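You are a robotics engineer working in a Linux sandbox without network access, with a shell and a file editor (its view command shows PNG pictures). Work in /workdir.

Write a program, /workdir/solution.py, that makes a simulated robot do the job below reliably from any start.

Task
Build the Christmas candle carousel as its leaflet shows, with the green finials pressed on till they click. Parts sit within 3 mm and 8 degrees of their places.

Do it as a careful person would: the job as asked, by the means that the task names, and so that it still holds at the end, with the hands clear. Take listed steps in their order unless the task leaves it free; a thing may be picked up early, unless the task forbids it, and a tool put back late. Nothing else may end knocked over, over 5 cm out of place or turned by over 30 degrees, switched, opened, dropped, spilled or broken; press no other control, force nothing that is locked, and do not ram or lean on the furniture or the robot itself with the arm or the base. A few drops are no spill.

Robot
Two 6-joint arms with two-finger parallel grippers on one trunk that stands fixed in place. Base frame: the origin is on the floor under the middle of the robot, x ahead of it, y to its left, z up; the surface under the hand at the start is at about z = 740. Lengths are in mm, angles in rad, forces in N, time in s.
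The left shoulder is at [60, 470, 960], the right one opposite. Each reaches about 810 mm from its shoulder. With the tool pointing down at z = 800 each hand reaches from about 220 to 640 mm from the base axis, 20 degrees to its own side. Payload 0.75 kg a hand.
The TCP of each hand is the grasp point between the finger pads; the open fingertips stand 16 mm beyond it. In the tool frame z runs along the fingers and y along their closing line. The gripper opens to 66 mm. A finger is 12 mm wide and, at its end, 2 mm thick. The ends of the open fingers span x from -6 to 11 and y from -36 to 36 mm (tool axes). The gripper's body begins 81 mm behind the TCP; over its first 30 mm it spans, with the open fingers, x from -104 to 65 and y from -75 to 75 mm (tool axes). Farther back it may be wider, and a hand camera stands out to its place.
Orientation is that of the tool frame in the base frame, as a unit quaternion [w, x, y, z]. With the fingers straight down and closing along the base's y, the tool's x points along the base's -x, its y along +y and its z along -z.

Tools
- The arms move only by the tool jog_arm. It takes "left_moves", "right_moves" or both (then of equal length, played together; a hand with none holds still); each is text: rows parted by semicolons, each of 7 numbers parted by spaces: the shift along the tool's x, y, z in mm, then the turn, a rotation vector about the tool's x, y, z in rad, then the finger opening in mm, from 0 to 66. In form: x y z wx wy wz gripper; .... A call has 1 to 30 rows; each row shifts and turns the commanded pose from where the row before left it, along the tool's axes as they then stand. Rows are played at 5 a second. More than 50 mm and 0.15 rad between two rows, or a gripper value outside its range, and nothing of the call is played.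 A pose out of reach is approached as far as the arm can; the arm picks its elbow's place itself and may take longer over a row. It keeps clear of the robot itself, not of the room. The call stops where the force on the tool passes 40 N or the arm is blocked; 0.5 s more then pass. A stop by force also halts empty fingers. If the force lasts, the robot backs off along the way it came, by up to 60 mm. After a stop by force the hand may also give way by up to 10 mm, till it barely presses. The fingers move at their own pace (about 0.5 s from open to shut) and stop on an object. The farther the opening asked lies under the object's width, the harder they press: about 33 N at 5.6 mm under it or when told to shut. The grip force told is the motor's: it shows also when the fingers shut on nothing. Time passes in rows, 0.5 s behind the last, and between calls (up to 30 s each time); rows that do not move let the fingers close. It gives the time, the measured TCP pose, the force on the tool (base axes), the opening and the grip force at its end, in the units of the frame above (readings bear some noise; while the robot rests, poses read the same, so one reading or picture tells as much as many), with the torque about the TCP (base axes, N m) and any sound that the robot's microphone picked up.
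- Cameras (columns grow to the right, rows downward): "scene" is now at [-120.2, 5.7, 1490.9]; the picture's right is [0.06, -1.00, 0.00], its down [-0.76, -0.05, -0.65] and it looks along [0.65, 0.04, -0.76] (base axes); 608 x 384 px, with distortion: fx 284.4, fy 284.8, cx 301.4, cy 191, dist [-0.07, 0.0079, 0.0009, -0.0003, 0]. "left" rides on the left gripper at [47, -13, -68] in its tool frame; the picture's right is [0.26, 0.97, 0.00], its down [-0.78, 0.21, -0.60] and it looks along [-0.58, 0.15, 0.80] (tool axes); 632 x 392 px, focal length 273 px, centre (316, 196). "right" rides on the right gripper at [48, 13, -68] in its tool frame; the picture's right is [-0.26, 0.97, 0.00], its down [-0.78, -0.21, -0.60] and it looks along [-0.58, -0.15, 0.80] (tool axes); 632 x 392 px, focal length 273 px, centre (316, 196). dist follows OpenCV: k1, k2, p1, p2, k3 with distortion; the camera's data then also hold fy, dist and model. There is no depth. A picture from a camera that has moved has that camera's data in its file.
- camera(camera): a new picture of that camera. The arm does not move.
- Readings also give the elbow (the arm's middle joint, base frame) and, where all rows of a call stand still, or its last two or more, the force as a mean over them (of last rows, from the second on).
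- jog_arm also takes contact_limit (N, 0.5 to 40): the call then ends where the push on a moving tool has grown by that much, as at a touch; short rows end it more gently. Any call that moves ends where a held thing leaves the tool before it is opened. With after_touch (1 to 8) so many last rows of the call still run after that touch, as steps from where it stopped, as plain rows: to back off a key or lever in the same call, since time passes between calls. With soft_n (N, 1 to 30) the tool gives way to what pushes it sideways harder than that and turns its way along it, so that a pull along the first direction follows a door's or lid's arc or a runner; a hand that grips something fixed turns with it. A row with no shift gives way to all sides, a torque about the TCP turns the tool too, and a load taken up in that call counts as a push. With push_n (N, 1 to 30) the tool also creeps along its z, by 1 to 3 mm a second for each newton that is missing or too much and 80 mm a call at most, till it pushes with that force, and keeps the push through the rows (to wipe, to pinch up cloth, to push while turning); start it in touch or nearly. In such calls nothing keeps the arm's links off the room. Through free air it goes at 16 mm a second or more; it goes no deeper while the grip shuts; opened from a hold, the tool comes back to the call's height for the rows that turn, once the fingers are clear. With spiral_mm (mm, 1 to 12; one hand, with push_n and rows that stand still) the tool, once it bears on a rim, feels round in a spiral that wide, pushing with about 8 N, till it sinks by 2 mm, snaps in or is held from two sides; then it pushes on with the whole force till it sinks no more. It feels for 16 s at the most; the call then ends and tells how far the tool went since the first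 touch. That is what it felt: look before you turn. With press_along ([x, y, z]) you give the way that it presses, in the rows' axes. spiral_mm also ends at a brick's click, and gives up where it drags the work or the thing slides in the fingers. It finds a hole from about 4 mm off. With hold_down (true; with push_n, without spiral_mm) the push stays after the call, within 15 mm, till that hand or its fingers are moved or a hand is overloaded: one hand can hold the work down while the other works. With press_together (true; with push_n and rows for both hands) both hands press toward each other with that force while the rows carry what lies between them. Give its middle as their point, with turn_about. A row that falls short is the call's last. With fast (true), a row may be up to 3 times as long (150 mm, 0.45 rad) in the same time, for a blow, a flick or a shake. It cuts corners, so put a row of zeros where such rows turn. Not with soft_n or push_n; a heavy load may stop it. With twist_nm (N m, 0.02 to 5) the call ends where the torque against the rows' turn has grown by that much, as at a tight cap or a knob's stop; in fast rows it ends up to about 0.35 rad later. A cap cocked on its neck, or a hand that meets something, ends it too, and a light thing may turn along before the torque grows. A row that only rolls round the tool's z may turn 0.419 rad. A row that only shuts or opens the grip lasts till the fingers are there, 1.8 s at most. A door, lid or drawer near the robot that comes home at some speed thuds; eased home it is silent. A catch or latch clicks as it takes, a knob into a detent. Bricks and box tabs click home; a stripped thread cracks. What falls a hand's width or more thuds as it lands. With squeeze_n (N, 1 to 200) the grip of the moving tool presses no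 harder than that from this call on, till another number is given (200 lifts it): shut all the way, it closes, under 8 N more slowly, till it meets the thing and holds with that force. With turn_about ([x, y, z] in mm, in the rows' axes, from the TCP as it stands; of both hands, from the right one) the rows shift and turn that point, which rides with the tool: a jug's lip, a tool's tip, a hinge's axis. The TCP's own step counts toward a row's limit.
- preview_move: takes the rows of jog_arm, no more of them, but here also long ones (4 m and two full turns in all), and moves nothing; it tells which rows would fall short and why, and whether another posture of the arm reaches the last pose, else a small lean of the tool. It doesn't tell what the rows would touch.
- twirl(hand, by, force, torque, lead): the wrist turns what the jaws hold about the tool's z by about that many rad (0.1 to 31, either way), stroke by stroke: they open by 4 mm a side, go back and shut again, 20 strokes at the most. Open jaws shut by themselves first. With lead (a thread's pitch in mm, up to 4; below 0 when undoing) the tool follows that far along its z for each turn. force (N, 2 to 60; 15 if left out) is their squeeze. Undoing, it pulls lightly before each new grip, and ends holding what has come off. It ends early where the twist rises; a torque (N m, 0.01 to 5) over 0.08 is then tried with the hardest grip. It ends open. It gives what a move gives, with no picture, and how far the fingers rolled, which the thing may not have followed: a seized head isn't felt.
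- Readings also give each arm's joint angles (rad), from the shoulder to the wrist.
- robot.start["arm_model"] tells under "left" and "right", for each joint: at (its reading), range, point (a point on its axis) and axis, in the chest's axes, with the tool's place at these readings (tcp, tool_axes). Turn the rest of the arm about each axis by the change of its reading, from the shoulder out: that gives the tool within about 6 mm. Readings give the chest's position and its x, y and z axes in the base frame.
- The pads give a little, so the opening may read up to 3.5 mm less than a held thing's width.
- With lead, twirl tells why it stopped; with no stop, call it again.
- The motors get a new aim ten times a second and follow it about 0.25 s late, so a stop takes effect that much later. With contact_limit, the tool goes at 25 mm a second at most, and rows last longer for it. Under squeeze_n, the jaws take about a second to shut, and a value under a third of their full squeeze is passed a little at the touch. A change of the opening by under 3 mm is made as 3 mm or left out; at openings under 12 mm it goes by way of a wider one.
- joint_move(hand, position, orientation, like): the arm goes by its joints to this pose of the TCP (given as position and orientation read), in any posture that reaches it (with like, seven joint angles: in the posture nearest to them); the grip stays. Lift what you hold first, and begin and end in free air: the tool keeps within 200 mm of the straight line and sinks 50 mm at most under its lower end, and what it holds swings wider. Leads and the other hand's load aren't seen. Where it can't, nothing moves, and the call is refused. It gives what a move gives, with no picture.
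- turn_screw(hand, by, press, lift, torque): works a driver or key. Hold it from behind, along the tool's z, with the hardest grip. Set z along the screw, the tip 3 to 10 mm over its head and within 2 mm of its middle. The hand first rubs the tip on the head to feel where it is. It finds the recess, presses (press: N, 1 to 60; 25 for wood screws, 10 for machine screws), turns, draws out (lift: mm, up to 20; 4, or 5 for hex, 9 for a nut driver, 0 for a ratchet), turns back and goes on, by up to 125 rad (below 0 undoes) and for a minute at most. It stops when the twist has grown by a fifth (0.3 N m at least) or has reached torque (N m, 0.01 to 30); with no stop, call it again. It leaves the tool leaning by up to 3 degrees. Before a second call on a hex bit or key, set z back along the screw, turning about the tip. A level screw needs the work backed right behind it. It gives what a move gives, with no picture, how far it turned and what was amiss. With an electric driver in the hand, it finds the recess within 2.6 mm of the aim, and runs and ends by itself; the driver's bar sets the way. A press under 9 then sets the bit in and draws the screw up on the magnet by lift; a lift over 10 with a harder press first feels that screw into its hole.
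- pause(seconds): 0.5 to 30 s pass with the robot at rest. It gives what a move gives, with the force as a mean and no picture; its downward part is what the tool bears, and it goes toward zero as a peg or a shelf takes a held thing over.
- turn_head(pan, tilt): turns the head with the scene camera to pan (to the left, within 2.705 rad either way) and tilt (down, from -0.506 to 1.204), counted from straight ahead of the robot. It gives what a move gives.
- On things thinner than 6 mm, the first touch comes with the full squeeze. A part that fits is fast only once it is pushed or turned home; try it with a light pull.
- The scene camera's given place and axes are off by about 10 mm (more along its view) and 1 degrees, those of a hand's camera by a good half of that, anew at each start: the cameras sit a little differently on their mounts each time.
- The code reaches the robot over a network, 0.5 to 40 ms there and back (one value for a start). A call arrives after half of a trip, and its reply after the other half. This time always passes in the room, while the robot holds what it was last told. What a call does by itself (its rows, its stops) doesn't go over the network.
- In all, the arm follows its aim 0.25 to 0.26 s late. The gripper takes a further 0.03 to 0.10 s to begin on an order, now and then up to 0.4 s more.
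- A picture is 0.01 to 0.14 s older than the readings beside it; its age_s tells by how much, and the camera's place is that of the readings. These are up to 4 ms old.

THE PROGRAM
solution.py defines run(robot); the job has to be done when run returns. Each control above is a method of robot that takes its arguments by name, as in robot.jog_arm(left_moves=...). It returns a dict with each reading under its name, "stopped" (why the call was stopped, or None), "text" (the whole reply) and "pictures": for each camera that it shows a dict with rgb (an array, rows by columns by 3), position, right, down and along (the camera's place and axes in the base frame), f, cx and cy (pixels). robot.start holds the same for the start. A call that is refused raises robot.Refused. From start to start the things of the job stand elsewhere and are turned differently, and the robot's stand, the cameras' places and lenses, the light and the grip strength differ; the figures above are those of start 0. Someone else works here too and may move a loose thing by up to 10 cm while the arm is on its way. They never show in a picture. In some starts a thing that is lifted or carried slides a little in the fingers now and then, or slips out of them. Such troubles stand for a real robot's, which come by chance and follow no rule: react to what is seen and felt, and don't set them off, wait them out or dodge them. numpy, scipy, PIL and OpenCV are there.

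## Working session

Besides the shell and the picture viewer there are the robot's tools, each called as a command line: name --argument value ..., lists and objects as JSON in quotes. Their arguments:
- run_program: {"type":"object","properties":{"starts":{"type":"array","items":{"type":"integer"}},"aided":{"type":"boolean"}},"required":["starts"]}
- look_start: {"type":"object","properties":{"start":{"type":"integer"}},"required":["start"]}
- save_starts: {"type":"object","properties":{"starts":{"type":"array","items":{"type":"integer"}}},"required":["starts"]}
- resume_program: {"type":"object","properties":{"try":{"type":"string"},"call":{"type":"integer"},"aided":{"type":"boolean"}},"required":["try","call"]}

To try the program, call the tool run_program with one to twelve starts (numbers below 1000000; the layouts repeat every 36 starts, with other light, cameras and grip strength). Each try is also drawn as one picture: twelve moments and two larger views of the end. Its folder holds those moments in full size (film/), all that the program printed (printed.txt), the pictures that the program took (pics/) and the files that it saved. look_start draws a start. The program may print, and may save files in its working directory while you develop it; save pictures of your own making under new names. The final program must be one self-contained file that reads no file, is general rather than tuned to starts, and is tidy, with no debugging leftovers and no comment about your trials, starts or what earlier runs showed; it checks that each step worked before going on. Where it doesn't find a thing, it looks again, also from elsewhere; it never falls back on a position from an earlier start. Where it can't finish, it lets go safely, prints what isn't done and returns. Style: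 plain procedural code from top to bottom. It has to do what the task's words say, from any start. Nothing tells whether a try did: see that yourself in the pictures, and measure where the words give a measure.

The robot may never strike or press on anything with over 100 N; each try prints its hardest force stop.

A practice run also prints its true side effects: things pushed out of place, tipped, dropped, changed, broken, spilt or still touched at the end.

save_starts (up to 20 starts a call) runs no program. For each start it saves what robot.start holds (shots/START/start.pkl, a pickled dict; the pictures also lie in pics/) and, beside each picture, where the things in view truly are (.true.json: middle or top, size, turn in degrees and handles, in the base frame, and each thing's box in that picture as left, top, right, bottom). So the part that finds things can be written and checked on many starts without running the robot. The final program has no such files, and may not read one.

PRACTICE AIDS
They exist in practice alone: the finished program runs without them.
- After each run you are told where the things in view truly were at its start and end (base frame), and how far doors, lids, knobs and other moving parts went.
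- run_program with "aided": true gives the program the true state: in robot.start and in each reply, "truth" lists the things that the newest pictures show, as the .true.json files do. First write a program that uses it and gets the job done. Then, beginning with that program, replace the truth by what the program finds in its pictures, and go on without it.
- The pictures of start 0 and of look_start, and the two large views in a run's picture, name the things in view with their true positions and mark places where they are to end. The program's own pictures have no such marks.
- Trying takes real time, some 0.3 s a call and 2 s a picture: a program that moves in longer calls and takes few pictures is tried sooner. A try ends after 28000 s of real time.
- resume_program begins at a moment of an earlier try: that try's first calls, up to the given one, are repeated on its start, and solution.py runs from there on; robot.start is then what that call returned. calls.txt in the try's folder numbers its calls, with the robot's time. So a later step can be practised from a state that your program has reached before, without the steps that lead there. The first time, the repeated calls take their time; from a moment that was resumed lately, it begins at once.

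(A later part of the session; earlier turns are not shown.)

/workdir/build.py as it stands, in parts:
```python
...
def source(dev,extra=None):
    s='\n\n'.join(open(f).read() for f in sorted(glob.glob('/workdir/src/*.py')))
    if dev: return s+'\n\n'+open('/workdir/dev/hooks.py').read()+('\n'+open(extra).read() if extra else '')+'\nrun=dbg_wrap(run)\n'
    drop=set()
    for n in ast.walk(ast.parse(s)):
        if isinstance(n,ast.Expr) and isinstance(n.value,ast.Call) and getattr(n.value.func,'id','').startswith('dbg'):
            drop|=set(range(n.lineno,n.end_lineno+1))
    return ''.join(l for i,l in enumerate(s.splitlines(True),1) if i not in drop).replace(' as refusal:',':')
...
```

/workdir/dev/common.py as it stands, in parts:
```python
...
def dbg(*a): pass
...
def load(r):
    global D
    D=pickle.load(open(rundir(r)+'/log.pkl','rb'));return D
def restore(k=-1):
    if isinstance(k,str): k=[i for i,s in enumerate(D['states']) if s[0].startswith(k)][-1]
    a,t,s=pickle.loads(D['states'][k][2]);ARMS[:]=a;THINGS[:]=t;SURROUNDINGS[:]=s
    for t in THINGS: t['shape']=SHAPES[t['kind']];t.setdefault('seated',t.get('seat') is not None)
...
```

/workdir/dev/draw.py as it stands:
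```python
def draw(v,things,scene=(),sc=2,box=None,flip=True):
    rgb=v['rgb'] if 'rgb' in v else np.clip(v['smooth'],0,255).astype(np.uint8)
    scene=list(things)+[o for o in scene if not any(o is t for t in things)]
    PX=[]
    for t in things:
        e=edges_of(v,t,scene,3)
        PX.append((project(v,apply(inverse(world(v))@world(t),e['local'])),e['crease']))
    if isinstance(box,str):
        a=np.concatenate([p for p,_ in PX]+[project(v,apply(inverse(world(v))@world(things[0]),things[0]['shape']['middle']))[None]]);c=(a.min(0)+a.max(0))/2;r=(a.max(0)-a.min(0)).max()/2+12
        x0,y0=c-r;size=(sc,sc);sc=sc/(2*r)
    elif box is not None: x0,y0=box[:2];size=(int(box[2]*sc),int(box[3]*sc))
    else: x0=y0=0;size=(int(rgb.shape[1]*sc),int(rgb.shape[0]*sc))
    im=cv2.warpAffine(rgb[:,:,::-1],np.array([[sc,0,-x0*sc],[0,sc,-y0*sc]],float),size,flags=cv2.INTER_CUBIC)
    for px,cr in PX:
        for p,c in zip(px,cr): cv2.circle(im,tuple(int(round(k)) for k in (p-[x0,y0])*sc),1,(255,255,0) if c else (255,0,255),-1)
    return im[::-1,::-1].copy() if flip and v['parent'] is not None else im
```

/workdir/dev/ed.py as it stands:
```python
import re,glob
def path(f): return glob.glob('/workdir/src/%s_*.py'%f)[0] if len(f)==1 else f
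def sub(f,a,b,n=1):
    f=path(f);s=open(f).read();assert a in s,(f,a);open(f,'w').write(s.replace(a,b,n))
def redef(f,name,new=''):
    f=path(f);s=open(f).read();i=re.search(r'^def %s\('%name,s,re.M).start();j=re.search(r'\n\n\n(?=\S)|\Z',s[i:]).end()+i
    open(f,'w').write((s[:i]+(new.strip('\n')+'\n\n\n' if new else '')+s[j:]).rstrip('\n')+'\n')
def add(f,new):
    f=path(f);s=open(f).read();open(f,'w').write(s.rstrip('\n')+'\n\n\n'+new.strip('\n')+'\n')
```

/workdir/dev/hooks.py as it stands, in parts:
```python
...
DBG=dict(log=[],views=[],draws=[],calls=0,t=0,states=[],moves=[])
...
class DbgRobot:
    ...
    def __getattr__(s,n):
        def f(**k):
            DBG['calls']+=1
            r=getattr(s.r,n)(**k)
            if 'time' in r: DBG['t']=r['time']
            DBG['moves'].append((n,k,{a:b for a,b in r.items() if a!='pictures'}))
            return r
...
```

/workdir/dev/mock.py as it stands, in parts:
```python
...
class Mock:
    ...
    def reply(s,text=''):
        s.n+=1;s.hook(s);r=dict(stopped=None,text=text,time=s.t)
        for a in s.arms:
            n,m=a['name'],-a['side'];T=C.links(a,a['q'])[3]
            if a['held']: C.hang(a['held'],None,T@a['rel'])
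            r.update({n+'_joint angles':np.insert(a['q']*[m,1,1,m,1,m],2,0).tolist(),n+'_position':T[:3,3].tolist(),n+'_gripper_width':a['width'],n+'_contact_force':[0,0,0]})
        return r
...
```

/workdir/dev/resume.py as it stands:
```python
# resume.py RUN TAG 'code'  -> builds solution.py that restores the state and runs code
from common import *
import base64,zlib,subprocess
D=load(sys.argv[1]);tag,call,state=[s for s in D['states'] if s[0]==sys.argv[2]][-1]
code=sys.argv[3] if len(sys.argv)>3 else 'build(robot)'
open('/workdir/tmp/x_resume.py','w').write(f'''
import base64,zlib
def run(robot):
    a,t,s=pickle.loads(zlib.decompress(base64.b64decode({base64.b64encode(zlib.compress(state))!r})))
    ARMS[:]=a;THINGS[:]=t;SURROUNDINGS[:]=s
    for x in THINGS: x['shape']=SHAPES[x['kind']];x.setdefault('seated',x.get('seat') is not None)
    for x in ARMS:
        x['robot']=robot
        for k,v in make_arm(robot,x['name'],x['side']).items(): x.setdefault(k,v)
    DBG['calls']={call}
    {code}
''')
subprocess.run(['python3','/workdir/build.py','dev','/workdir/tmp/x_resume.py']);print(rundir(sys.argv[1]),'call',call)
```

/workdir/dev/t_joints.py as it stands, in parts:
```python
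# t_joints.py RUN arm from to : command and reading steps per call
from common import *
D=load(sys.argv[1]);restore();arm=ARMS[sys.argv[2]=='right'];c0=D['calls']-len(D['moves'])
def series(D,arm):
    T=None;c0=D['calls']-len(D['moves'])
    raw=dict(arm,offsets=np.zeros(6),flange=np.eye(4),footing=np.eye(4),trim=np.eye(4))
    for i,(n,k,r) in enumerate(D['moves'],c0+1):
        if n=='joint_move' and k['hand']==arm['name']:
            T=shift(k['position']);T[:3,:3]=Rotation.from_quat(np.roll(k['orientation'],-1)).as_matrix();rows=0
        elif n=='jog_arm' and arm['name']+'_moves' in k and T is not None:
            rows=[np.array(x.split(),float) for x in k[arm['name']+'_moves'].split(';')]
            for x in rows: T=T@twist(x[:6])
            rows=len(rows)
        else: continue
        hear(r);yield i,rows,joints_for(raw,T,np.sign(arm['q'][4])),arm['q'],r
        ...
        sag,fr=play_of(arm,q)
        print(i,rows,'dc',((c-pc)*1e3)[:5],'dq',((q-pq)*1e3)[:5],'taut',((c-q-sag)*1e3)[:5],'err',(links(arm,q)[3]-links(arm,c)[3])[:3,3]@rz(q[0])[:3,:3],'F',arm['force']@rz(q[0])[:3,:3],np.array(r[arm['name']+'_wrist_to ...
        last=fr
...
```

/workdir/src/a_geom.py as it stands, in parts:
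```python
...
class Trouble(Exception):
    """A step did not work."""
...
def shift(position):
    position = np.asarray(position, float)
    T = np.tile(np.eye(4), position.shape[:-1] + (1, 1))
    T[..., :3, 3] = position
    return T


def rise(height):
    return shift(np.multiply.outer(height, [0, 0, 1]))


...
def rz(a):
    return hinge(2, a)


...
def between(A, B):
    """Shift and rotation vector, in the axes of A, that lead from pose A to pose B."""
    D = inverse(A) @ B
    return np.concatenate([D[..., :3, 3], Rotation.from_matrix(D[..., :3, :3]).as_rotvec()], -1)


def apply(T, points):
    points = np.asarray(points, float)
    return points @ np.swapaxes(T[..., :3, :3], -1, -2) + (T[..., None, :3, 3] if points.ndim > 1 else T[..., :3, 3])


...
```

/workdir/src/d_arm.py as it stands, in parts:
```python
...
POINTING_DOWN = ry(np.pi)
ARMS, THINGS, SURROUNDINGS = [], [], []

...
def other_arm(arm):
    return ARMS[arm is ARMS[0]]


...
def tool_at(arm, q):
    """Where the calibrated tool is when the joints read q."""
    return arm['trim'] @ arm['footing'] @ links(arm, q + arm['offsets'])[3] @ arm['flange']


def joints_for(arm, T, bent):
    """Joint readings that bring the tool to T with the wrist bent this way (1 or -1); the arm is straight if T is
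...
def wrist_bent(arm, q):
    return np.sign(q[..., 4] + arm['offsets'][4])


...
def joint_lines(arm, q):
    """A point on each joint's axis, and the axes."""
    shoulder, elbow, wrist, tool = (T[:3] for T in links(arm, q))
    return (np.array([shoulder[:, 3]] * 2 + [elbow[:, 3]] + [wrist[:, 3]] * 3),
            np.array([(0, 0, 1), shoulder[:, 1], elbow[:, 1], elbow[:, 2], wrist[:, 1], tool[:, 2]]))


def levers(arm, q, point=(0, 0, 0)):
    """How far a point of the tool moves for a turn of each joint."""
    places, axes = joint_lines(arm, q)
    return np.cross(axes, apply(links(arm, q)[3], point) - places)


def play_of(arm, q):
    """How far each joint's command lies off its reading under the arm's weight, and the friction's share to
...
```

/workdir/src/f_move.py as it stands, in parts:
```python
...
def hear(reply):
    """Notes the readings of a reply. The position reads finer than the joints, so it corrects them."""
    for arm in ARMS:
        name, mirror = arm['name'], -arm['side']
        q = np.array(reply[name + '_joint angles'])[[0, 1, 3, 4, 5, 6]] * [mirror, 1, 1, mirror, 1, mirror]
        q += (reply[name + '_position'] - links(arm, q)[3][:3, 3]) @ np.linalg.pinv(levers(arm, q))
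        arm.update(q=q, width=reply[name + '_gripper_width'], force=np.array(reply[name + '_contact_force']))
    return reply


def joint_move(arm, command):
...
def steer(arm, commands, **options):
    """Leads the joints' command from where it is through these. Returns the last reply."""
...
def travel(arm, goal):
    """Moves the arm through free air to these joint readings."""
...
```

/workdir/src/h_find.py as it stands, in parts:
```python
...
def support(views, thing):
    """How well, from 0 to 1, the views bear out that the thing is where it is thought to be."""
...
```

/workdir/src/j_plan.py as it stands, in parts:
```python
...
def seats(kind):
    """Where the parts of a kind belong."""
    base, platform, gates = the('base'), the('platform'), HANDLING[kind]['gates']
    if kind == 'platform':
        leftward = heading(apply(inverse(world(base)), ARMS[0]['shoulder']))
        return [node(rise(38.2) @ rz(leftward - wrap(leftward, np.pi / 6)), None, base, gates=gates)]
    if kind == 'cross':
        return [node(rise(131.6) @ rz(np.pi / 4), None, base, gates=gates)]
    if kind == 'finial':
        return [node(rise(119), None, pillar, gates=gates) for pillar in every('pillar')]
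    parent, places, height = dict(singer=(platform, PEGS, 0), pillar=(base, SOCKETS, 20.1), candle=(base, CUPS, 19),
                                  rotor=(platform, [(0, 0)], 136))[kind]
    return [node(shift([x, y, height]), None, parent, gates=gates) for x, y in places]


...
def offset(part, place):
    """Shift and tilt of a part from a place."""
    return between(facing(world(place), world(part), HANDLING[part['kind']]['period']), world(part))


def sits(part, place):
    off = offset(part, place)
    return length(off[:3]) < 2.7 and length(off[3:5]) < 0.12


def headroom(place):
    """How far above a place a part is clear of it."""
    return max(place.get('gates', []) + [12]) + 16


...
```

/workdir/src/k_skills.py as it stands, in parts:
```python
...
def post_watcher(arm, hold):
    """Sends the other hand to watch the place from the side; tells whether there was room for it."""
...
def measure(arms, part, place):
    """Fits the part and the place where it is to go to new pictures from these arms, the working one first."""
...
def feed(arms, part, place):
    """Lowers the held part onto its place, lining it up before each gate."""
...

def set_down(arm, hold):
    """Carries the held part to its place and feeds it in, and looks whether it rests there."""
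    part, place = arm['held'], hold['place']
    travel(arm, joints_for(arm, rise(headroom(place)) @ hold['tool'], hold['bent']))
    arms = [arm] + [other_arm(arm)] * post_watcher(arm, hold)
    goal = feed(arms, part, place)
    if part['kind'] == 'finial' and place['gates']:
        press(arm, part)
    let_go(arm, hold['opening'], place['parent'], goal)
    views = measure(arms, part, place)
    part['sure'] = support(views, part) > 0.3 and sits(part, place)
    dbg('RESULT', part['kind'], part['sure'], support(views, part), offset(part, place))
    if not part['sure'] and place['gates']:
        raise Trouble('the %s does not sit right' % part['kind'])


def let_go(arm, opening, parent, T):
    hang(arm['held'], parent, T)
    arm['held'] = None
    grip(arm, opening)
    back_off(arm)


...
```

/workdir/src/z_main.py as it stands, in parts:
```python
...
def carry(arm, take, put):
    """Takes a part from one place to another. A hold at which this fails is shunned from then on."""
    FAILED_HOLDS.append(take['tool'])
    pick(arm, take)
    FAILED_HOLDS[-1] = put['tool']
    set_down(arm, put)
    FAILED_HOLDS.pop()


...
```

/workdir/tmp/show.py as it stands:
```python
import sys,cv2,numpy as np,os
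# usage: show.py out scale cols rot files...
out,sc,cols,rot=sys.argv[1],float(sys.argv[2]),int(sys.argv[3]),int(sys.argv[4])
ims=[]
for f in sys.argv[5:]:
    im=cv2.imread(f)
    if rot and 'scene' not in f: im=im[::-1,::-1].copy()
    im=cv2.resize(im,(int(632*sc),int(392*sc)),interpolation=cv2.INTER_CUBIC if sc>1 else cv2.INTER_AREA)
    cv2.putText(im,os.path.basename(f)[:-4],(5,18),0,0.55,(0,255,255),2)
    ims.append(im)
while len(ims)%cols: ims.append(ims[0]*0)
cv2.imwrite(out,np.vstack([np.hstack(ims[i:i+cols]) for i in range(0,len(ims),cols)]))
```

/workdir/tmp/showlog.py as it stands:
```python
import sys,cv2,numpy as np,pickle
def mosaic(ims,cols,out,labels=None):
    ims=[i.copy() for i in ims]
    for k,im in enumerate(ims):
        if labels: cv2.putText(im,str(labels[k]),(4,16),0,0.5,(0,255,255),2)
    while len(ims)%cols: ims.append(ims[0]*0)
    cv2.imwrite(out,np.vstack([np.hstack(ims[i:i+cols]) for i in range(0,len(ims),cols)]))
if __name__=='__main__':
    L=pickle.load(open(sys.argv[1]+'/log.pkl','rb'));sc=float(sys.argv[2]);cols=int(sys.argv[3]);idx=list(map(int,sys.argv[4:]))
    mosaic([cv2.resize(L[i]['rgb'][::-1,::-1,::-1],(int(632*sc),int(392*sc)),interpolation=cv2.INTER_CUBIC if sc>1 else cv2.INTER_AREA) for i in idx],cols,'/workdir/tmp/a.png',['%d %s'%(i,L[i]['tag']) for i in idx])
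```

View /workdir/tmp/a.png

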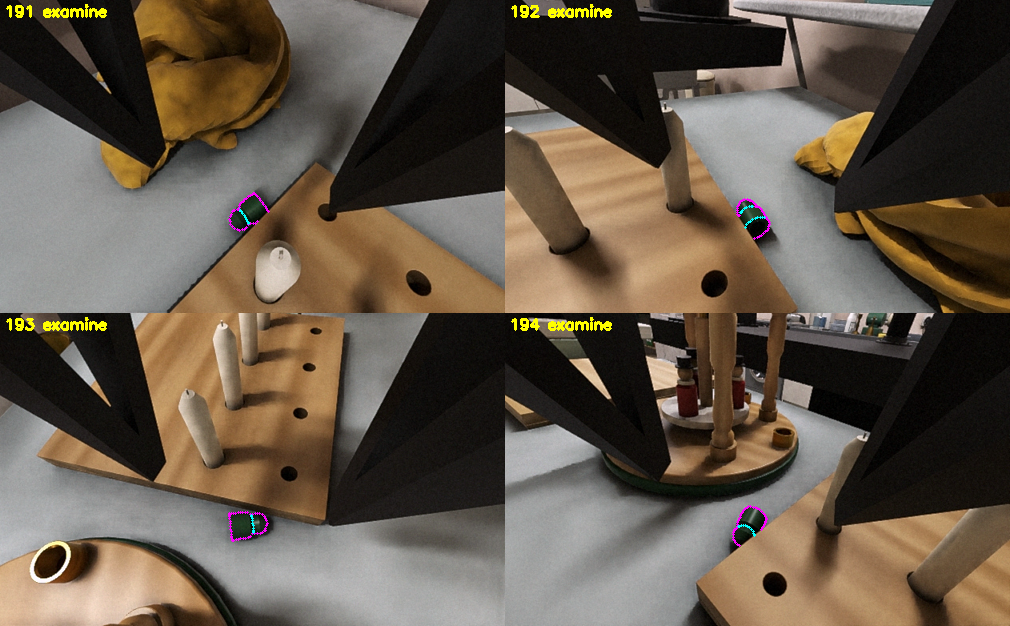

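```bash
cd /workdir/dev && export OMP_NUM_THREADS=1 && python3 - <<'E'
from ed import *
sub('d',"ARMS, THINGS, SURROUNDINGS = [], [], []","STIFFNESS = np.array([43, 265, 227, 10.4, 37, 10.4]) * 1000\nARMS, THINGS, SURROUNDINGS, SOUNDS = [], [], [], []")
sub('f',"""force=np.array(reply[name + '_contact_force']))
""","""force=np.array(reply[name + '_contact_force']))
    SOUNDS.extend((reply.get('heard') or '').replace(',', ' ').split())
    dbg(reply.get('heard') and ('HEARD', reply['heard']) or None)
""")
sub('j',"rise(119)","rise(120.3)")
redef('k','press','''
def clicked():
    """Whether a catch was heard to take, and not to let go again."""
    return [sound for sound in SOUNDS if sound in ('snap', 'click', 'pop')][-1:] not in ([], ['pop'])


def press(arm, part):
    """Pushes the held part straight down, ever harder, till it clicks. Each joint is sent as far beyond its place as
    it gives under the push, so that the hand does not wander off sideways."""
    start = aim = tool_at(arm, arm['q'])
    point, bent = part['T'][:3, 3], wrist_bent(arm, arm['q'])
    for push in range(3, 34, 3):
        if clicked() or arm['command'] is None:
            break
        q = joints_for(arm, aim, bent)
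        torques = -push * levers(arm, q, point)[:, 2]
        sag, friction = play_of(arm, q)
        steer(arm, [q + sag + torques / STIFFNESS + friction * np.clip(torques / 500, -1, 1)])
        drift = apply(tool_at(arm, arm['q']), point) - apply(start, point)
        dbg('  press', push, drift, arm['force'], between(start, tool_at(arm, arm['q']))[3:] * 1e3)
        aim = shift(-drift * [0.6, 0.6, 0]) @ aim
    if arm['command'] is not None:
        steer(arm, np.linspace(arm['command'], arm['q'] + play_of(arm, arm['q'])[0], 4)[1:])
    dbg('pressed', push, clicked(), apply(tool_at(arm, arm['q']), point) - apply(start, point), arm['force'])
''')
redef('k','set_down','''
def set_down(arm, hold):
    """Carries the held part to its place and feeds it in, and looks whether it rests there."""
    part, place = arm['held'], hold['place']
    latching = part['kind'] == 'finial' and place['gates']
    travel(arm, joints_for(arm, rise(headroom(place)) @ hold['tool'], hold['bent']))
    arms = [arm] + [other_arm(arm)] * post_watcher(arm, hold)
    SOUNDS.clear()
    goal = feed(arms, part, place)
    if latching:
        press(arm, part)
    let_go(arm, hold['opening'], place['parent'], goal)
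    views = measure(arms, part, place)
    part['sure'] = support(views, part) > 0.3 and sits(part, place) and (clicked() or not latching)
    dbg('RESULT', part['kind'], part['sure'], support(views, part), offset(part, place))
    if not part['sure'] and place['gates']:
        raise Trouble('the %s does not sit right' % part['kind'])
''')
E
grep -n "SAVE" ../runs/021_start0/log.txt | tail -3; python3 resume.py 21_0 s9
```

```text
332:[c616 v192] SAVE s13
338:[c616 v192] SAVE s14
365:[c616 v192] SAVE end
1928 lines
/workdir/runs/021_start0 call 531
```

resume_program --try "021_start0" --call 531

```text
start 0: the program ran to its end; ended at 1045 s after 414 calls; force stops 2, the hardest at 55 N; side effects: none; picture: runs/022_start0/film.png
truly, at the start (base frame, mm): turned pillar middle [554.0, 435.0, 811.0], turned -87.0 degrees; carousel candle middle [500.0, 432.0, 782.0], turned -87.0 degrees; turned pillar middle [557.0, 381.0, 811.0], turned -87.0 degrees; carousel candle middle [503.0, 378.0, 782.0], turned -87.0 degrees; turned pillar middle [560.0, 327.0, 811.0], turned -87.0 degrees; carousel candle middle [506.0, 324.0, 782.0], turned -87.0 degrees; turned pillar middle [564.0, 273.0, 811.0], turned -87.0 degrees; carousel candle middle [510.0, 270.0, 782.0], turned -87.0 degrees; carol singer middle [464.0, 386.0, 783.0], turned -158.0 degrees; carol singer middle [428.0, 491.0, 749.0], turned 1.0 degrees; carol singer middle [382.0, 279.0, 783.0], turned -100.0 degrees; carousel platform middle [552.0, -131.0, 831.0], turned -95.0 degrees; red top cross middle [380.0, -135.0, 769.0], turned -95.0 degrees; wooden rotor middle [471.0, -308.0, 777.0], turned -90.0 degrees; green finial middle [316.0, 496.0, 748.0], turned 109.0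 degrees; green finial middle [380.0, 248.0, 766.0], turned 85.0 degrees
truly, at the end (base frame, mm): turned pillar middle [519.0, 77.0, 826.0], turned -55.0 degrees; carousel candle middle [500.0, 432.0, 782.0], turned -87.0 degrees; turned pillar middle [423.0, 36.0, 826.0], turned -65.0 degrees; carousel candle middle [503.0, 378.0, 782.0], turned -87.0 degrees; turned pillar middle [478.0, 172.0, 826.0], turned -111.0 degrees; carousel candle middle [506.0, 324.0, 782.0], turned -87.0 degrees; turned pillar middle [382.0, 131.0, 826.0], turned -136.0 degrees; carousel candle middle [510.0, 270.0, 782.0], turned -87.0 degrees; carol singer middle [478.0, 118.0, 805.0], turned 17.0 degrees; carol singer middle [425.0, 123.0, 805.0], turned -59.0 degrees; carol singer middle [447.0, 74.0, 805.0], turned -139.0 degrees; carousel platform middle [450.0, 105.0, 846.0], turned -126.0 degrees; red top cross middle [450.0, 104.0, 884.0], turned -67.0 degrees; wooden rotor middle [471.0, -308.0, 777.0], turned -90.0 degrees; green finial middle [382.0, 131.0, 895.0], turned 120.0 degrees; green finial middle [423.0, 36.0, 894.0], turned -94.0 degrees
<run_path>.Trouble: the finial does not sit right
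[c945 v111] END calls 945 robot s 1045.10 real 812.89 cpu 44.66
```

```bash
cd /workdir && X="^left\|^right\|^chest\|^head\|settle\|approach\|inspect\|track\|SAVE" W=150 ./lg 22_0 | head -120
```

```text
[c531 v-1] route room left 0.91 [5.19 9.8]
[c538 v1] examine cross [378.53 -132.29 767.68] 0.17 0.91 moved [0.25 0.09 -0.4]
[c538 v1] plan cross total [0.86] direct [0.86] pick [0.06] seat [0.06 0.48]
[c538 v1] hold cross left at [378. -132. 757.] lean 0 grasp 10 alpha 30 bent 1 open 41.00 cost 0.53
[c538 v1] hold cross left at [446. 108. 872.] lean 0 grasp 10 alpha 30 bent 1 open 41.00 cost 0.33
[c549 v3] gripped 23.00 25.00 [10.94 0.38 24.36]
[c556 v5] measure cross 0.83 base 0.91 shift [-0.25 0.62 0.1 -0. 0. -0.04] off [-0.29 0.65 71.24 -0. -0. -0.04] F [12.7 -15. 0.5]
[c559 v7] measure cross 0.85 base 0.88 shift [-0.06 -0.06 -0.07 0. -0. 0.] off [0.67 -0.03 60.99 0. -0. -0.] F [2.9 -0.5 4.5]
[c562 v9] measure cross 0.85 base 0.87 shift [0. 0.03 0.02 -0. -0. 0.] off [-0.85 0.73 50.06 -0. -0. 0.] F [1.1 -1.5 5.6]
[c565 v11] measure cross 0.83 base 0.88 shift [-0.04 -0.03 -0.02 0. -0. -0.] off [-0.5 0.15 24.1 -0. -0. -0.01] F [1.9 -1.3 5.9]
[c568 v13] measure cross 0.82 base 0.86 shift [0.03 0.05 0.02 -0. -0. -0.] off [-0.54 -0.38 11.59 -0. -0. -0.01] F [1.2 -1.4 5.4]
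[c569 v13] down [0.63 -0.77 0.88] [1.6 -2.1 6.6]
[c573 v15] measure cross 0.88 base 0.86 shift [-0.11 -0.35 0.37 -0. 0. -0.01] off [-0.11 -0.35 0.37 -0. 0. -0.01] F [11.4 -11. -3.8]
[c573 v15] RESULT cross True 0.89 [-0.11 -0.35 0.37 -0. 0. -0.01]
[c573 v15] plan finial total [2.8 2.76 2.82 6.77] direct [2.8 2.76 2.82 6.77] pick [1.34 1.26 0.95 1.65] seat [0.34 1.34]
[c573 v15] hold finial left at [375. 352. 767.] lean 97 grasp 2 alpha 45 bent -1 open 32.60 cost 1.83
[c573 v15] hold finial left at [514. 81. 880.] lean 0 grasp 2 alpha 45 bent 1 open 32.60 cost 0.94
[c587 v17] gripped 15.20 16.60 [-3.1 0.28 15.31]
[c590 v17] REFUSED left it found no way there; nothing moved [-0.97 0.62 1.05 0.81 1.21 1.51]
[c591 v17] REFUSED left it found no way there; nothing moved [-0.48 0.32 1.87 0.98 0.25 0.47]
[c600 v19] measure finial 0.75 base 0.67 shift [0.47 0.5 -2.31 -0.02 0.01 0.] off [-0.89 0.87 24.98 -0.02 0.01 0.] F [-9.7 15.5 -0.1]
[c603 v21] measure finial 0.77 base 0.75 shift [0.5 -0.26 -2.7 -0.02 0.01 -0.] off [0.9 1.19 11.63 -0.01 0.01 -0.] F [-10.6 17.9 0.6]
[c606 v23] measure finial 0.63 base 0.84 shift [0.5 -0.24 -2.75 -0.01 0.01 -0.] off [0.66 0.85 -0.96 -0. 0.01 -0.] F [-9.9 16.1 3.6]
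[c607 v23] down [0.34 0.89 -0.9] [-11. 19.1 1.5]
[c608 v23] HEARD snap
[c608 v23] press 3 [-1.02 -1.45 -1.55] [8.4 -12. 12.4] [-1.93 -8.3 -6.21]
[c609 v23] pressed 6 True [-1.25 -0.57 -1.49] [-0.2 0.3 -1.2]
[c613 v25] measure finial 0.87 base 0.76 shift [-0.03 0.22 0.65 -0. 0.01 0.03] off [-0.02 0.23 0.65 -0. 0.01 -0.] F [1.1 0.5 -7.6]
[c613 v25] RESULT finial True 0.81 [-0.02 0.23 0.65 -0. 0.01 -0.]
[c613 v25] plan finial total [2.16 1.86 6.32] direct [2.16 1.86 6.32] pick [1.34 0.94 1.65] seat [0.27 0.41]
[c613 v25] hold finial left at [375. 239. 766.] lean 97 grasp 15 alpha 53 bent 1 open 32.60 cost 0.95
[c613 v25] hold finial left at [419. 40. 880.] lean 0 grasp 15 alpha 53 bent 1 open 32.60 cost 0.91
[c629 v27] gripped 15.20 16.60 [9.8 0.3 15.29]
[c638 v29] measure finial 0.84 base 0.86 shift [-1.15 -0.16 2.2 0.01 -0.03 -0.] off [-1.96 0.73 28.37 0.01 -0.03 -0.] F [-3.2 9.3 2.]
[c641 v31] measure finial 0.80 base 0.84 shift [0.34 -0.02 -0.01 -0. -0.01 0.] off [0.74 0.42 16.1 0.01 -0.01 0.] F [3.4 -12.5 -3.8]
[c644 v33] measure finial 0.85 base 0.87 shift [0.11 0.02 -0.03 0. -0.02 0.] off [0.56 0.31 4.1 0.01 -0.02 -0.] F [-3.5 5. 3.1]
[c645 v33] down [0.63 0.13 2.43] [9.8 -25.1 -1.5]
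[c646 v33] press 3 [-1.31 0.02 -1.47] [-1.3 5.4 9.2] [-2.76 11.99 0.86]
[c647 v33] press 6 [-4.21 -0.88 -2.27] [4.8 -8.8 17.] [-6.1 38.57 -5.95]
[c648 v33] press 9 [-6.84 -2.12 -2.42] [-1.2 5.6 22.5] [-10.41 70.88 -11.21]
[c649 v33] press 12 [-7.93 -3.19 -2.56] [-1.8 4.7 26.5] [-13.44 101.76 -19.93]
[c650 v33] press 15 [-7.56 -4.12 -3.11] [1.3 -2.5 33.9] [-14.75 133.22 -22.63]
[c651 v33] JOG left stopped in row 1 (left hand): the force on the tool passed its limit at 43 N (the readings are from after the stop); the commanded
[c651 v33] press 18 [-5.33 -2.88 -1.02] [-6.5 16.8 -1.4] [-15.89 160.17 -33.3]
[c651 v33] pressed 21 False [-5.33 -2.88 -1.02] [-6.5 16.8 -1.4]
[c656 v35] measure finial 0.87 base 0.87 shift [0.22 -0.26 1.46 0.01 0. -0.] off [0.22 -0.25 1.46 0.01 0. 0.] F [-9.6 25.6 -1.9]
[c656 v35] RESULT finial False 0.84 [0.22 -0.25 1.46 0.01 0. 0.]
[c656 v35] TROUBLE the finial does not sit right
[c673 v39] examine finial [418.82 40.1 891.69] 0.49 0.81 moved [-0.5 0.07 0.26]
[c673 v39] plan finial total [2.36 6.33 0.47] direct [2.36 6.33 0.47] pick [1.34 1.65 0.21] seat [0.25 0.4]
[c673 v39] hold finial left at [419. 40. 882.] lean 0 grasp 9 alpha 8 bent 1 open 32.60 cost 0.21
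[c673 v39] hold finial left at [419. 40. 880.] lean 0 grasp 9 alpha 7 bent 1 open 32.60 cost 0.25
[c682 v41] gripped 15.80 16.60 [2.93 -0.18 16.63]
[c688 v43] measure finial 0.87 base 0.88 shift [-0.48 -0.24 -1.37 0.04 -0.03 0.] off [-0.79 0.01 27.16 0.04 -0.03 -0.] F [-15. 18.1 -4.7]
[c691 v45] measure finial 0.88 base 0.84 shift [0.18 0.04 -0.12 0.01 -0.02 0.] off [0.01 -0.1 14.81 0.02 -0.02 0.] F [16.2 -20.1 0.8]
[c694 v47] measure finial 0.84 base 0.89 shift [0.05 0.11 -0.16 0.02 -0.02 0.] off [-0.25 0.02 1.7 0.02 -0.02 -0.] F [9.2 -11.3 10.7]
[c695 v47] down [0.11 -0.79 2.43] [14.6 -17.1 0.7]
[c696 v47] press 3 [0.18 0.62 -0.89] [3.7 -3.1 8.6] [0.19 1.04 -0.07]
[c697 v47] press 6 [-0.15 2.87 -1.32] [-4.1 4.4 10.3] [1.04 11.25 -0.29]
[c698 v47] press 9 [-0.13 3.78 -1.7] [-6.8 6.9 11.] [-2.35 19.14 7.22]
[c699 v47] press 12 [-0.93 3.84 -4.73] [-9.5 10.3 12.2] [-0.95 29.26 6.75]
[c700 v47] press 15 [-0.52 2.77 -4.82] [-10.4 12.3 15.1] [-3.88 37.02 6.67]
[c701 v47] press 18 [-0.54 2.83 -4.96] [-9.6 11.6 16.7] [-1.46 43.66 9.3]
[c702 v47] press 21 [-0.66 2.42 -5.23] [-2.2 2.4 23.6] [-2.45 50.47 14.83]
[c703 v47] press 24 [-0.6 2.81 -5.3] [-7.4 6.8 24.7] [-4.49 58.13 12.87]
[c704 v47] press 27 [-0.49 2.71 -5.44] [-15.2 13.5 23.5] [-3.33 65.86 16.74]
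[c705 v47] press 30 [-0.5 2.68 -5.51] [-9. 8.5 29.1] [-4.98 72.46 21.6]
[c706 v47] press 33 [-0.38 2.97 -5.69] [-9.5 9.5 31.1] [-9.36 79.34 21.38]
[c707 v47] pressed 33 False [-0.35 2.35 -4.5] [5.4 -6.9 3.2]
[c711 v49] measure finial 0.85 base 0.88 shift [-0.07 0.04 1.73 0.01 -0.02 -0.04] off [-0.07 0.04 1.73 0.01 -0.02 -0.] F [0.3 -1.3 -9.1]
[c711 v49] RESULT finial False 0.78 [-0.07 0.04 1.73 0.01 -0.02 -0.]
[c711 v49] TROUBLE the finial does not sit right
[c727 v53] examine finial [418.73 39.88 891.89] 0.82 0.71 moved [-0.12 -0.38 0.11]
[c727 v53] plan finial total [2.35 6.24 0.67] direct [2.35 6.24 0.67] pick [1.34 1.65 0.3] seat [0.37 0.4]
[c727 v53] hold finial left at [419. 40. 882.] lean 1 grasp 7 alpha 7 bent 1 open 32.60 cost 0.30
[c727 v53] hold finial left at [419. 40. 880.] lean 0 grasp 7 alpha 7 bent 1 open 32.60 cost 0.37
[c737 v55] gripped 15.80 16.60 [1.58 0.34 17.52]
[c743 v57] measure finial 0.77 base 0.90 shift [-0.22 -0.75 0.1 0.03 -0.02 0.] off [0.17 -0.24 27.87 0.02 -0.02 0.] F [19.1 -22.3 2.]
[c746 v59] measure finial 0.83 base 0.90 shift [-0.17 -0.17 0.56 -0. 0. 0.] off [-0.83 -0.71 15.41 -0. 0.01 -0.] F [18.1 -21.8 0.6]
[c749 v61] measure finial 0.83 base 0.90 shift [0.05 0.05 -0. 0.01 0. 0.] off [0.21 -0.43 5.14 -0. 0.01 0.] F [4.1 -5.2 7.8]
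[c750 v61] down [1.34 -1.96 3.2] [10.7 -11.4 12.5]
[c751 v61] press 3 [-0.21 0.21 -0.2] [-2.5 3.2 8.2] [-0.7 -0.27 -0.14]
[c752 v61] press 6 [0.09 0.89 -1.1] [8.9 -10.6 14.7] [-1.99 -3.96 0.31]
[c753 v61] press 9 [1.32 2.96 -1.67] [4.5 -4.1 14.4] [0.51 -17.73 6.91]
[c754 v61] press 12 [0.71 5.11 -1.86] [-11.3 12.4 12.1] [-4.9 -28.69 7.19]
[c755 v61] press 15 [0.69 5. -3.98] [-10.8 12.6 14.6] [-6.41 -37.21 4.84]
[c756 v61] HEARD snap
[c756 v61] press 18 [-0.06 3.07 -4.93] [-12.5 12.5 15.9] [-6.14 -48.61 15.67]
[c757 v61] pressed 21 True [-0.27 3.08 -4.43] [-2.8 1.7 -1.]
[c761 v63] measure finial 0.60 base 0.89 shift [0.15 -0.14 0.56 0.01 0. 0.03] off [0.15 -0.15 0.56 0.01 0. 0.] F [-1.6 0.5 -7.7]
[c761 v63] RESULT finial True 0.68 [0.15 -0.15 0.56 0.01 0. 0.]
[c761 v63] plan finial total [2.14 inf] direct [2.14 inf] pick [1.34 1.65] seat [0.21 inf]
[c761 v63] hold finial left at [479. 263. 765.] lean 96 grasp 14 alpha 45 bent 1 open 32.60 cost 1.34
[c761 v63] hold finial left at [473. 178. 880.] lean 0 grasp 14 alpha 45 bent 1 open 32.60 cost 0.80
[c763 v63] route room left 0.37 [9.8 3.86]
[c775 v65] gripped 15.50 16.60 [7.46 0.53 15.68]
[c783 v67] measure finial 0.77 base 0.88 shift [1.15 -0.68 -0.92 0. -0. -0.] off [0.68 -1.28 27.12 -0. -0.01 -0.] F [-20.1 7.2 0.1]
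[c786 v69] measure finial 0.76 base 0.87 shift [0.82 -0.06 0.04 -0. -0.03 0.] off [1.47 -0.43 13.99 -0.01 -0.03 0.] F [7. -2.9 3.1]
[c789 v71] measure finial 0.75 base 0.86 shift [-0.58 -0.15 0.16 -0.01 -0.02 -0.] off [0.9 0.16 3.17 -0.01 -0.01 0.] F [2.5 0. 3.6]
[c790 v71] down [0.53 -1.09 2.54] [24. -9. -0.8]
[c791 v71] HEARD snap
[c791 v71] press 3 [0.15 1.67 -2.26] [-5.7 1.1 10.] [4.43 9.76 0.25]
[c792 v71] pressed 6 True [0.15 2.68 -1.98] [-1.4 0.7 -1.5]
[c796 v73] measure finial 0.80 base 0.87 shift [0.55 0.06 0.44 -0. -0.01 -0.01] off [0.55 0.07 0.44 -0. -0.01 0.] F [-24.4 7.2 -2.2]
[c796 v73] RESULT finial True 0.78 [0.55 0.07 0.44 -0. -0.01 0.]
[c796 v73] plan finial total [6.68] direct [6.68] pick [1.65] seat [0.21 1.]
[c796 v73] hold finial left at [319. 496. 747.] lean 95 grasp 26 alpha 67 bent 1 open 21.60 cost 5.02
[c796 v73] hold finial left at [377. 135. 880.] lean 0 grasp 26 alpha 67 bent -1 open 32.60 cost 1.66
[c810 v75] gripped 15.80 16.60 [-4.89 -0.31 14.6]
[c812 v75] REFUSED left it found no way there; nothing moved [-0.62 0.17 2.37 0.78 -0.75 2.65]
[c813 v75] REFUSED left it found no way there; nothing moved [-0.11 0.14 2.56 -0.48 -0.21 2.43]
[c820 v77] measure finial 0.86 base 0.73 shift [0.04 0.07 -0.5 -0. 0.1 -0.] off [-2.5 0.29 26.06 -0. 0.1 0.] F [-7.9 5. 5.4]
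[c823 v79] measure finial 0.78 base 0.67 shift [-0.16 0.08 -0.16 0.01 0.03 -0.] off [-0.36 0.55 15.68 0.01 0.03 0.] F [2. -2.2 6.]
[c826 v81] measure finial 0.78 base 0.65 shift [-0.32 -0.12 -0.04 -0.01 0.03 -0.] off [-1.13 0.46 3.39 -0.01 0.03 -0.] F [-3.9 2.2 7.4]
[c827 v81] down [1.12 -0.23 2.52] [3. -1.2 8.5]
[c828 v81] press 3 [-1.35 -0.16 -0.7] [1.3 -0.9 7.4] [-5.63 -0.16 4.26]
[c829 v81] press 6 [-1.71 0.77 -2.88] [0.8 -1. 9.4] [-6.39 -14.31 10.98]
[c830 v81] press 9 [-2.08 1.35 -4.42] [-0.4 1.1 12.8] [-5.95 -25.86 10.36]
[c831 v81] press 12 [-1.79 1.11 -4.95] [-3.4 3.2 18.8] [-12.14 -30.11 17.73]
[c832 v81] press 15 [-0.79 1.14 -5.42] [-3.8 3.2 22.7] [-13.72 -37.13 21.29]
```

```bash
cd /workdir && X="^left\|^right\|^chest\|^head\|settle\|approach\|inspect\|track\|SAVE\|measure\|plan" W=130 ./lg 22_0 c832 | head -70; cat dev/show.py; cd dev; python3 - <<'E'
from common import *
D=load('22_0');print([(i,v['width']) for i,v in enumerate(D['views']) if v['arm']=='left' and 17<i<26])
E
```

```text
[c832 v81] press 15 [-0.79 1.14 -5.42] [-3.8 3.2 22.7] [-13.72 -37.13 21.29]
[c833 v81] press 18 [-1.2 1.01 -5.57] [-4.7 4.4 28.] [-18.62 -42.47 28.98]
[c834 v81] press 21 [-0.79 0.69 -5.61] [-3.3 5.5 32.9] [-19.67 -46.36 31.67]
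[c835 v81] press 24 [-0.5 0.54 -5.79] [-3.5 5.2 34.7] [-19.65 -54.4 32.98]
[c836 v81] press 27 [0.17 0.54 -4.11] [0.3 0.7 2.4] [-21.3 -58.12 40.41]
[c836 v81] pressed 30 False [0.17 0.54 -4.11] [0.3 0.7 2.4]
[c841 v83] RESULT finial False 0.81 [0.2 1.17 2.09 0.02 -0.01 0.]
[c841 v83] TROUBLE the finial does not sit right
[c856 v87] examine finial [377.58 135.23 892.04] 1.00 0.73 moved [0.13 0.37 0.73]
[c856 v87] hold finial left at [378. 135. 882.] lean 1 grasp 8 alpha 0 bent 1 open 32.60 cost 0.11
[c856 v87] hold finial left at [377. 135. 879.] lean 0 grasp 8 alpha 0 bent 1 open 32.60 cost 0.24
[c865 v89] gripped 15.80 16.60 [3.97 1.17 17.97]
[c878 v95] down [0.54 -0.54 2.28] [2.2 -0.7 7.7]
[c879 v95] press 3 [0.14 -0.13 -0.53] [6.5 -7.1 13.3] [0.09 -2.32 0.01]
[c880 v95] press 6 [-0.3 0.1 -0.6] [5.6 -5.3 13.9] [0.11 0.23 0.25]
[c881 v95] press 9 [-0.41 0.21 -0.69] [4.4 -4.5 14.1] [0.09 0.77 0.26]
[c882 v95] press 12 [-1.41 1.19 -1.12] [2.2 -3.4 15.] [-0.07 6.12 0.33]
[c883 v95] press 15 [-3.18 3.15 -4.11] [-4.1 4.1 11.7] [-0.7 21.66 1.21]
[c884 v95] press 18 [-3.69 3.67 -7.25] [-7.2 8.6 13.2] [-1.19 34.73 1.19]
[c885 v95] press 21 [-2.28 2.27 -7.46] [-9.3 9.5 16.1] [-0.64 34.21 0.52]
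[c886 v95] press 24 [-2.06 1.79 -7.52] [-11.1 11.4 20.] [0.88 37.72 -0.69]
[c887 v95] press 27 [-1.89 1.52 -7.61] [-11.5 11.3 22.4] [0.6 45.86 -0.66]
[c888 v95] press 30 [-1.49 1.15 -7.7] [-12.2 12.2 25.3] [0.58 47. 1.29]
[c889 v95] press 33 [-1.6 1.4 -7.73] [-12.3 12.5 27.6] [1.92 51.96 1.71]
[c890 v95] pressed 33 False [-1.75 1.39 -6.81] [-0.9 0.4 1.1]
[c894 v97] RESULT finial False 0.75 [0.26 -0.05 2.18 -0. 0.02 -0.]
[c894 v97] TROUBLE the finial does not sit right
[c894 v97] route room left 0.81 [4.12 9.8]
[c910 v101] examine finial [376.78 135.03 891.95] 0.60 0.68 moved [-0.31 0.33 0.48]
[c910 v101] hold finial left at [377. 135. 882.] lean 1 grasp 8 alpha 0 bent 1 open 32.60 cost 0.14
[c910 v101] hold finial left at [377. 135. 879.] lean 0 grasp 8 alpha 0 bent 1 open 32.60 cost 0.22
[c919 v103] gripped 15.20 16.60 [3.56 0.63 18.8]
[c932 v109] down [0.95 -1.05 2.3] [10.6 -13. 0.]
[c933 v109] press 3 [-0.97 -0.44 -0.58] [-1.2 0.1 5.3] [1.02 3.07 1.57]
[c934 v109] press 6 [-1.31 -0.47 -0.57] [0.1 -0.9 7.5] [1.59 4.81 0.59]
[c935 v109] press 9 [-1.79 0.6 -1.02] [0.3 -1.3 11.6] [-2.09 7.04 1.15]
[c936 v109] press 12 [-2.3 0.67 -1.29] [-4.1 4.7 12.8] [-2.06 10.87 1.04]
[c937 v109] press 15 [-3.63 2.06 -4.44] [-8.4 8.7 13.7] [-9.49 22.17 -4.98]
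[c938 v109] press 18 [-3.58 1.8 -7.85] [-9.5 8.9 14.3] [-15.35 27.4 -3.15]
[c939 v109] press 21 [-2.68 1.36 -7.79] [-7.9 10. 17.2] [-15.54 34.39 -2.23]
[c940 v109] HEARD snap
[c940 v109] press 24 [-2.91 0.79 -8.25] [-9.5 10.1 19.1] [-14.65 39.72 -5.42]
[c941 v109] HEARD pop
[c941 v109] pressed 27 False [-1.47 0.18 -6.61] [8.8 -7.9 1.4]
[c945 v111] RESULT finial False 0.78 [0.08 -0.01 1.53 -0.03 -0.01 -0.]
[c945 v111] TROUBLE the finial does not sit right
[c945 v111] Traceback (most recent call last):
<run_path>.Trouble: the finial does not sit right
[c945 v111] END calls 945 robot s 1045.10 real 812.89 cpu 44.66
# show.py run scale cols view ids...   (scale>5: crop round the first thing; suffix r = raw)
from common import *
D=load(sys.argv[1]);sc=float(sys.argv[2]);ims=[];labels=[]
for a in sys.argv[4:]:
    i=int(a.rstrip('r'));dr=[d for d in D['draws'] if any(k==i for k,_ in d['views'])]
    if dr:
        d=dr[-1];v=getview(i,dict(d['views'])[i])
        if d['tag']=='fingers': v['free'][:]=True
        mk=lambda L:[node(T,SHAPES[k] if k else v['parent']['shape']) for k,T in L]
        th=mk(d['things']);box=None;s=sc
        if sc>5:
            c=apply(inverse(world(v))@th[0]['T'],th[0]['shape']['middle']);r=(th[0]['shape']['reach']+15)*v['f']/max(c[2],50);c=project(v,c);s=sc/(2*r);box=(c[0]-r,c[1]-r,2*r+1e-6,2*r+1e-6)
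        ims.append(draw(v,[] if a[-1]=='r' else th,mk(d['scene']),s,box));labels.append(f"{i} {d['tag']}")
    else:
        v=getview(i);ims.append(draw(v,[],[],sc) if sc<5 else draw(v,[],[],sc/392,(120,0,392.001,392.001)));labels.append(str(i))
ims=[cv2.resize(m,ims[0].shape[1::-1]) for m in ims]
mosaic(ims,int(sys.argv[3]),'/workdir/tmp/a.png',labels)
[(18, 15.2), (20, 15.2), (22, 15.2), (24, 32.2)]
```

```bash
cd /workdir/dev; python3 show.py 22_0 330 4 18 20 22 24r 19 21 23 25r 47r 49r 63r 97r
```

```text
(no output)
```

View /workdir/tmp/a.png

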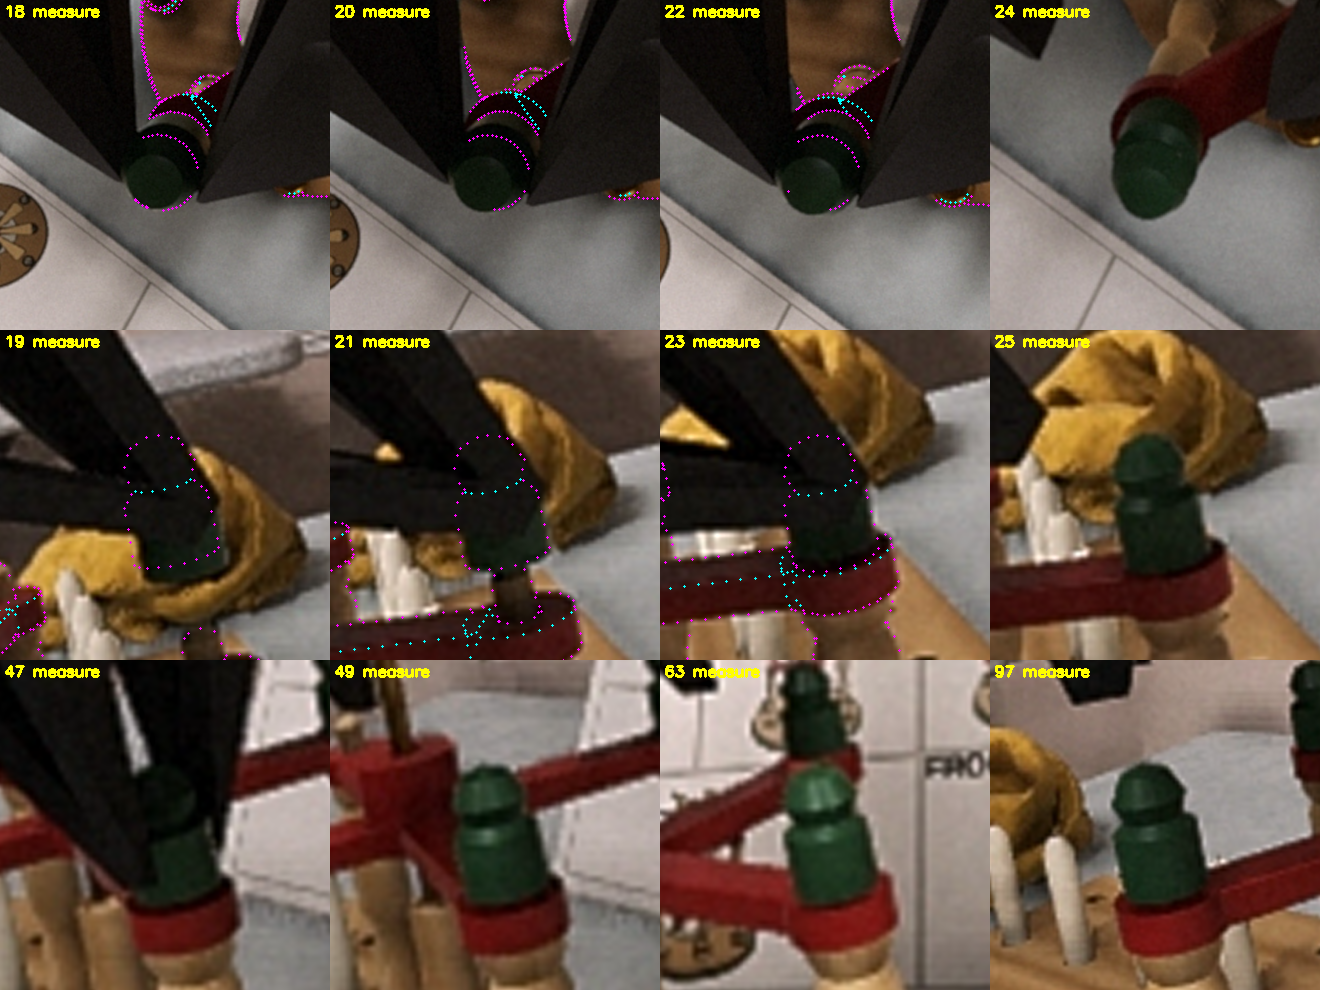

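```bash
cd /workdir/dev && export OMP_NUM_THREADS=1 && cat > t_stiff.py <<'E'
from common import *
src=open('t_joints.py').read();exec(src[src.index('def series'):src.index('pc=pq')])
D=load(sys.argv[1]);restore();arm=ARMS[sys.argv[2]=='right']
S={i:(c,q,arm['force'],np.array(r[arm['name']+'_wrist_torque'])) for i,rows,c,q,r in series(D,arm)}
np.set_printoptions(precision=1,formatter=dict(float=lambda x:'%5.1f'%x))
for rng in sys.argv[3:]:
    a,b=map(int,rng.split('-'));print()
    for i in range(a,b+1):
        c,q,F,M=S[i];pl,ax=joint_lines(arm,q)
        print(i,'c-q-sag',((c-q-play_of(arm,q)[0])*1e3),'tau',-(levers(arm,q)@F/1000+ax@M),'F',F@rz(q[0])[:3,:3])
    print('lever',-levers(arm,q)[:,2],'fric',play_of(arm,q)[1]*1e3)
E
python3 t_stiff.py 22_0 left 645-650 699-706 828-835
```

```text
Traceback (most recent call last):
  File "/workdir/dev/t_stiff.py", line 9, in <module>
    c,q,F,M=S[i];pl,ax=joint_lines(arm,q)
            ~^^^
KeyError: 645
```

```bash
cd /workdir/dev && export OMP_NUM_THREADS=1 && python3 - <<'E'
from ed import *
sub('hooks.py',"""            r=getattr(s.r,n)(**k)
""","""            DBG['moves'].append(('refused',k,{}))
            r=getattr(s.r,n)(**k);DBG['moves'].pop()
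""")
E
python3 t_stiff.py 22_0 left 647-652 701-708 828-835
```

```text
647 c-q-sag [  2.7 -18.7   5.0  -8.3  -5.8  -4.4] tau [  4.2   0.5   4.7  -0.7   5.0  -0.0] F [ 26.9  -0.8  -1.5]
648 c-q-sag [ -1.1  30.7   5.6 -33.3  -1.6  -1.8] tau [ -1.1   4.9   1.6  -1.5  -1.1   0.0] F [ -5.5   0.9   9.2]
649 c-q-sag [ -1.7  44.5   5.9 -50.5  -2.8   0.4] tau [  0.7   9.6   6.5  -3.2   0.9  -0.0] F [ 10.0   0.9  17.0]
650 c-q-sag [ -1.1  58.8  10.2 -61.3  -7.4  -1.7] tau [ -1.4  11.9   5.0  -3.6  -2.0  -0.1] F [ -5.6   1.1  22.5]
651 c-q-sag [  0.2  71.8  15.9 -73.7 -11.9   0.1] tau [ -1.0  14.0   6.1  -4.0  -2.1  -0.1] F [ -5.0   0.2  26.5]
652 c-q-sag [  0.3  82.0  25.5 -86.1 -15.2  -6.0] tau [  0.0  18.3   9.7  -5.1  -1.0  -0.1] F [  2.8   0.2  33.9]
lever [  0.0 551.8 284.0 -129.6 -25.0  -0.0] fric [  2.3  22.7   4.0   2.1   2.8   1.8]

701 c-q-sag [ -0.9  53.1   0.6   9.8  13.7  -1.5] tau [  0.5   6.2   0.6   0.3  -2.1   0.0] F [-14.0  -0.3  12.2]
702 c-q-sag [  0.8  60.8   4.1   9.3  14.2   3.1] tau [  0.0   7.8   1.0   0.4  -2.4   0.1] F [-16.1   0.3  15.1]
703 c-q-sag [  0.1  68.0   8.0  14.4  11.6   0.6] tau [ -0.0   8.7   1.9   0.4  -2.1   0.1] F [-15.1   0.4  16.7]
704 c-q-sag [  1.3  76.0  10.0  16.1  12.6  -1.9] tau [  0.1  12.8   6.7   0.7  -0.1   0.1] F [ -3.3  -0.1  23.6]
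705 c-q-sag [  2.2  85.6  10.2  16.4  13.8   3.1] tau [  0.8  13.1   5.4   0.8  -1.3   0.1] F [-10.0  -1.1  24.7]
706 c-q-sag [  2.3  92.3  15.1  19.3  11.0   0.6] tau [  1.8  12.2   2.7   1.1  -3.0   0.1] F [-20.2  -2.7  23.5]
707 c-q-sag [  3.1 101.8  15.3  20.7  13.0  -1.9] tau [  0.9  15.4   6.1   0.9  -1.8   0.1] F [-12.3  -1.3  29.1]
708 c-q-sag [  4.2 113.0  11.8  19.7  18.3   1.7] tau [  0.8  16.5   6.6   0.8  -1.8   0.1] F [-13.4  -1.0  31.1]
lever [  0.0 567.9 332.1  13.7  37.6  -0.0] fric [  2.3  22.0   4.0   2.1   2.8   1.8]

828 c-q-sag [ -0.6  20.6   6.4   5.7  23.3  -3.0] tau [ -0.1   3.7   2.9   0.4   1.9  -0.0] F [  1.6  -0.0   7.4]
829 c-q-sag [  0.3  29.7   7.5  13.3  24.9  -6.5] tau [ -0.0   4.7   3.5   0.6   2.4   0.0] F [  1.2  -0.4   9.4]
830 c-q-sag [  1.4  39.8   6.8  23.6  29.6  -4.4] tau [ -0.3   6.2   3.8   0.7   3.1   0.0] F [ -1.0   0.7  12.8]
831 c-q-sag [ -2.0  46.7   9.6  23.4  43.5  -5.6] tau [  0.1   8.7   4.5   0.6   4.3  -0.0] F [ -4.6   0.7  18.8]
832 c-q-sag [ -4.2  55.5  13.6  27.5  51.1  -3.5] tau [  0.2  10.5   5.5   0.7   5.2   0.1] F [ -4.9   0.5  22.7]
833 c-q-sag [ -6.5  64.7  16.4  28.2  61.7  -4.3] tau [  0.1  12.7   6.6   1.0   6.2   0.1] F [ -6.4   1.0  28.0]
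834 c-q-sag [ -6.9  72.9  19.8  36.1  72.8  -3.5] tau [ -0.7  14.9   8.1   1.5   7.0   0.2] F [ -5.8   2.7  32.9]
835 c-q-sag [ -6.3  83.4  23.9  43.8  77.1   0.7] tau [ -0.6  16.0   8.9   1.6   7.6   0.2] F [ -5.8   2.3  34.7]
lever [  0.0 438.6 279.9  40.1 187.7  -0.0] fric [  2.3  17.5   4.0   2.1   2.8   1.8]
```

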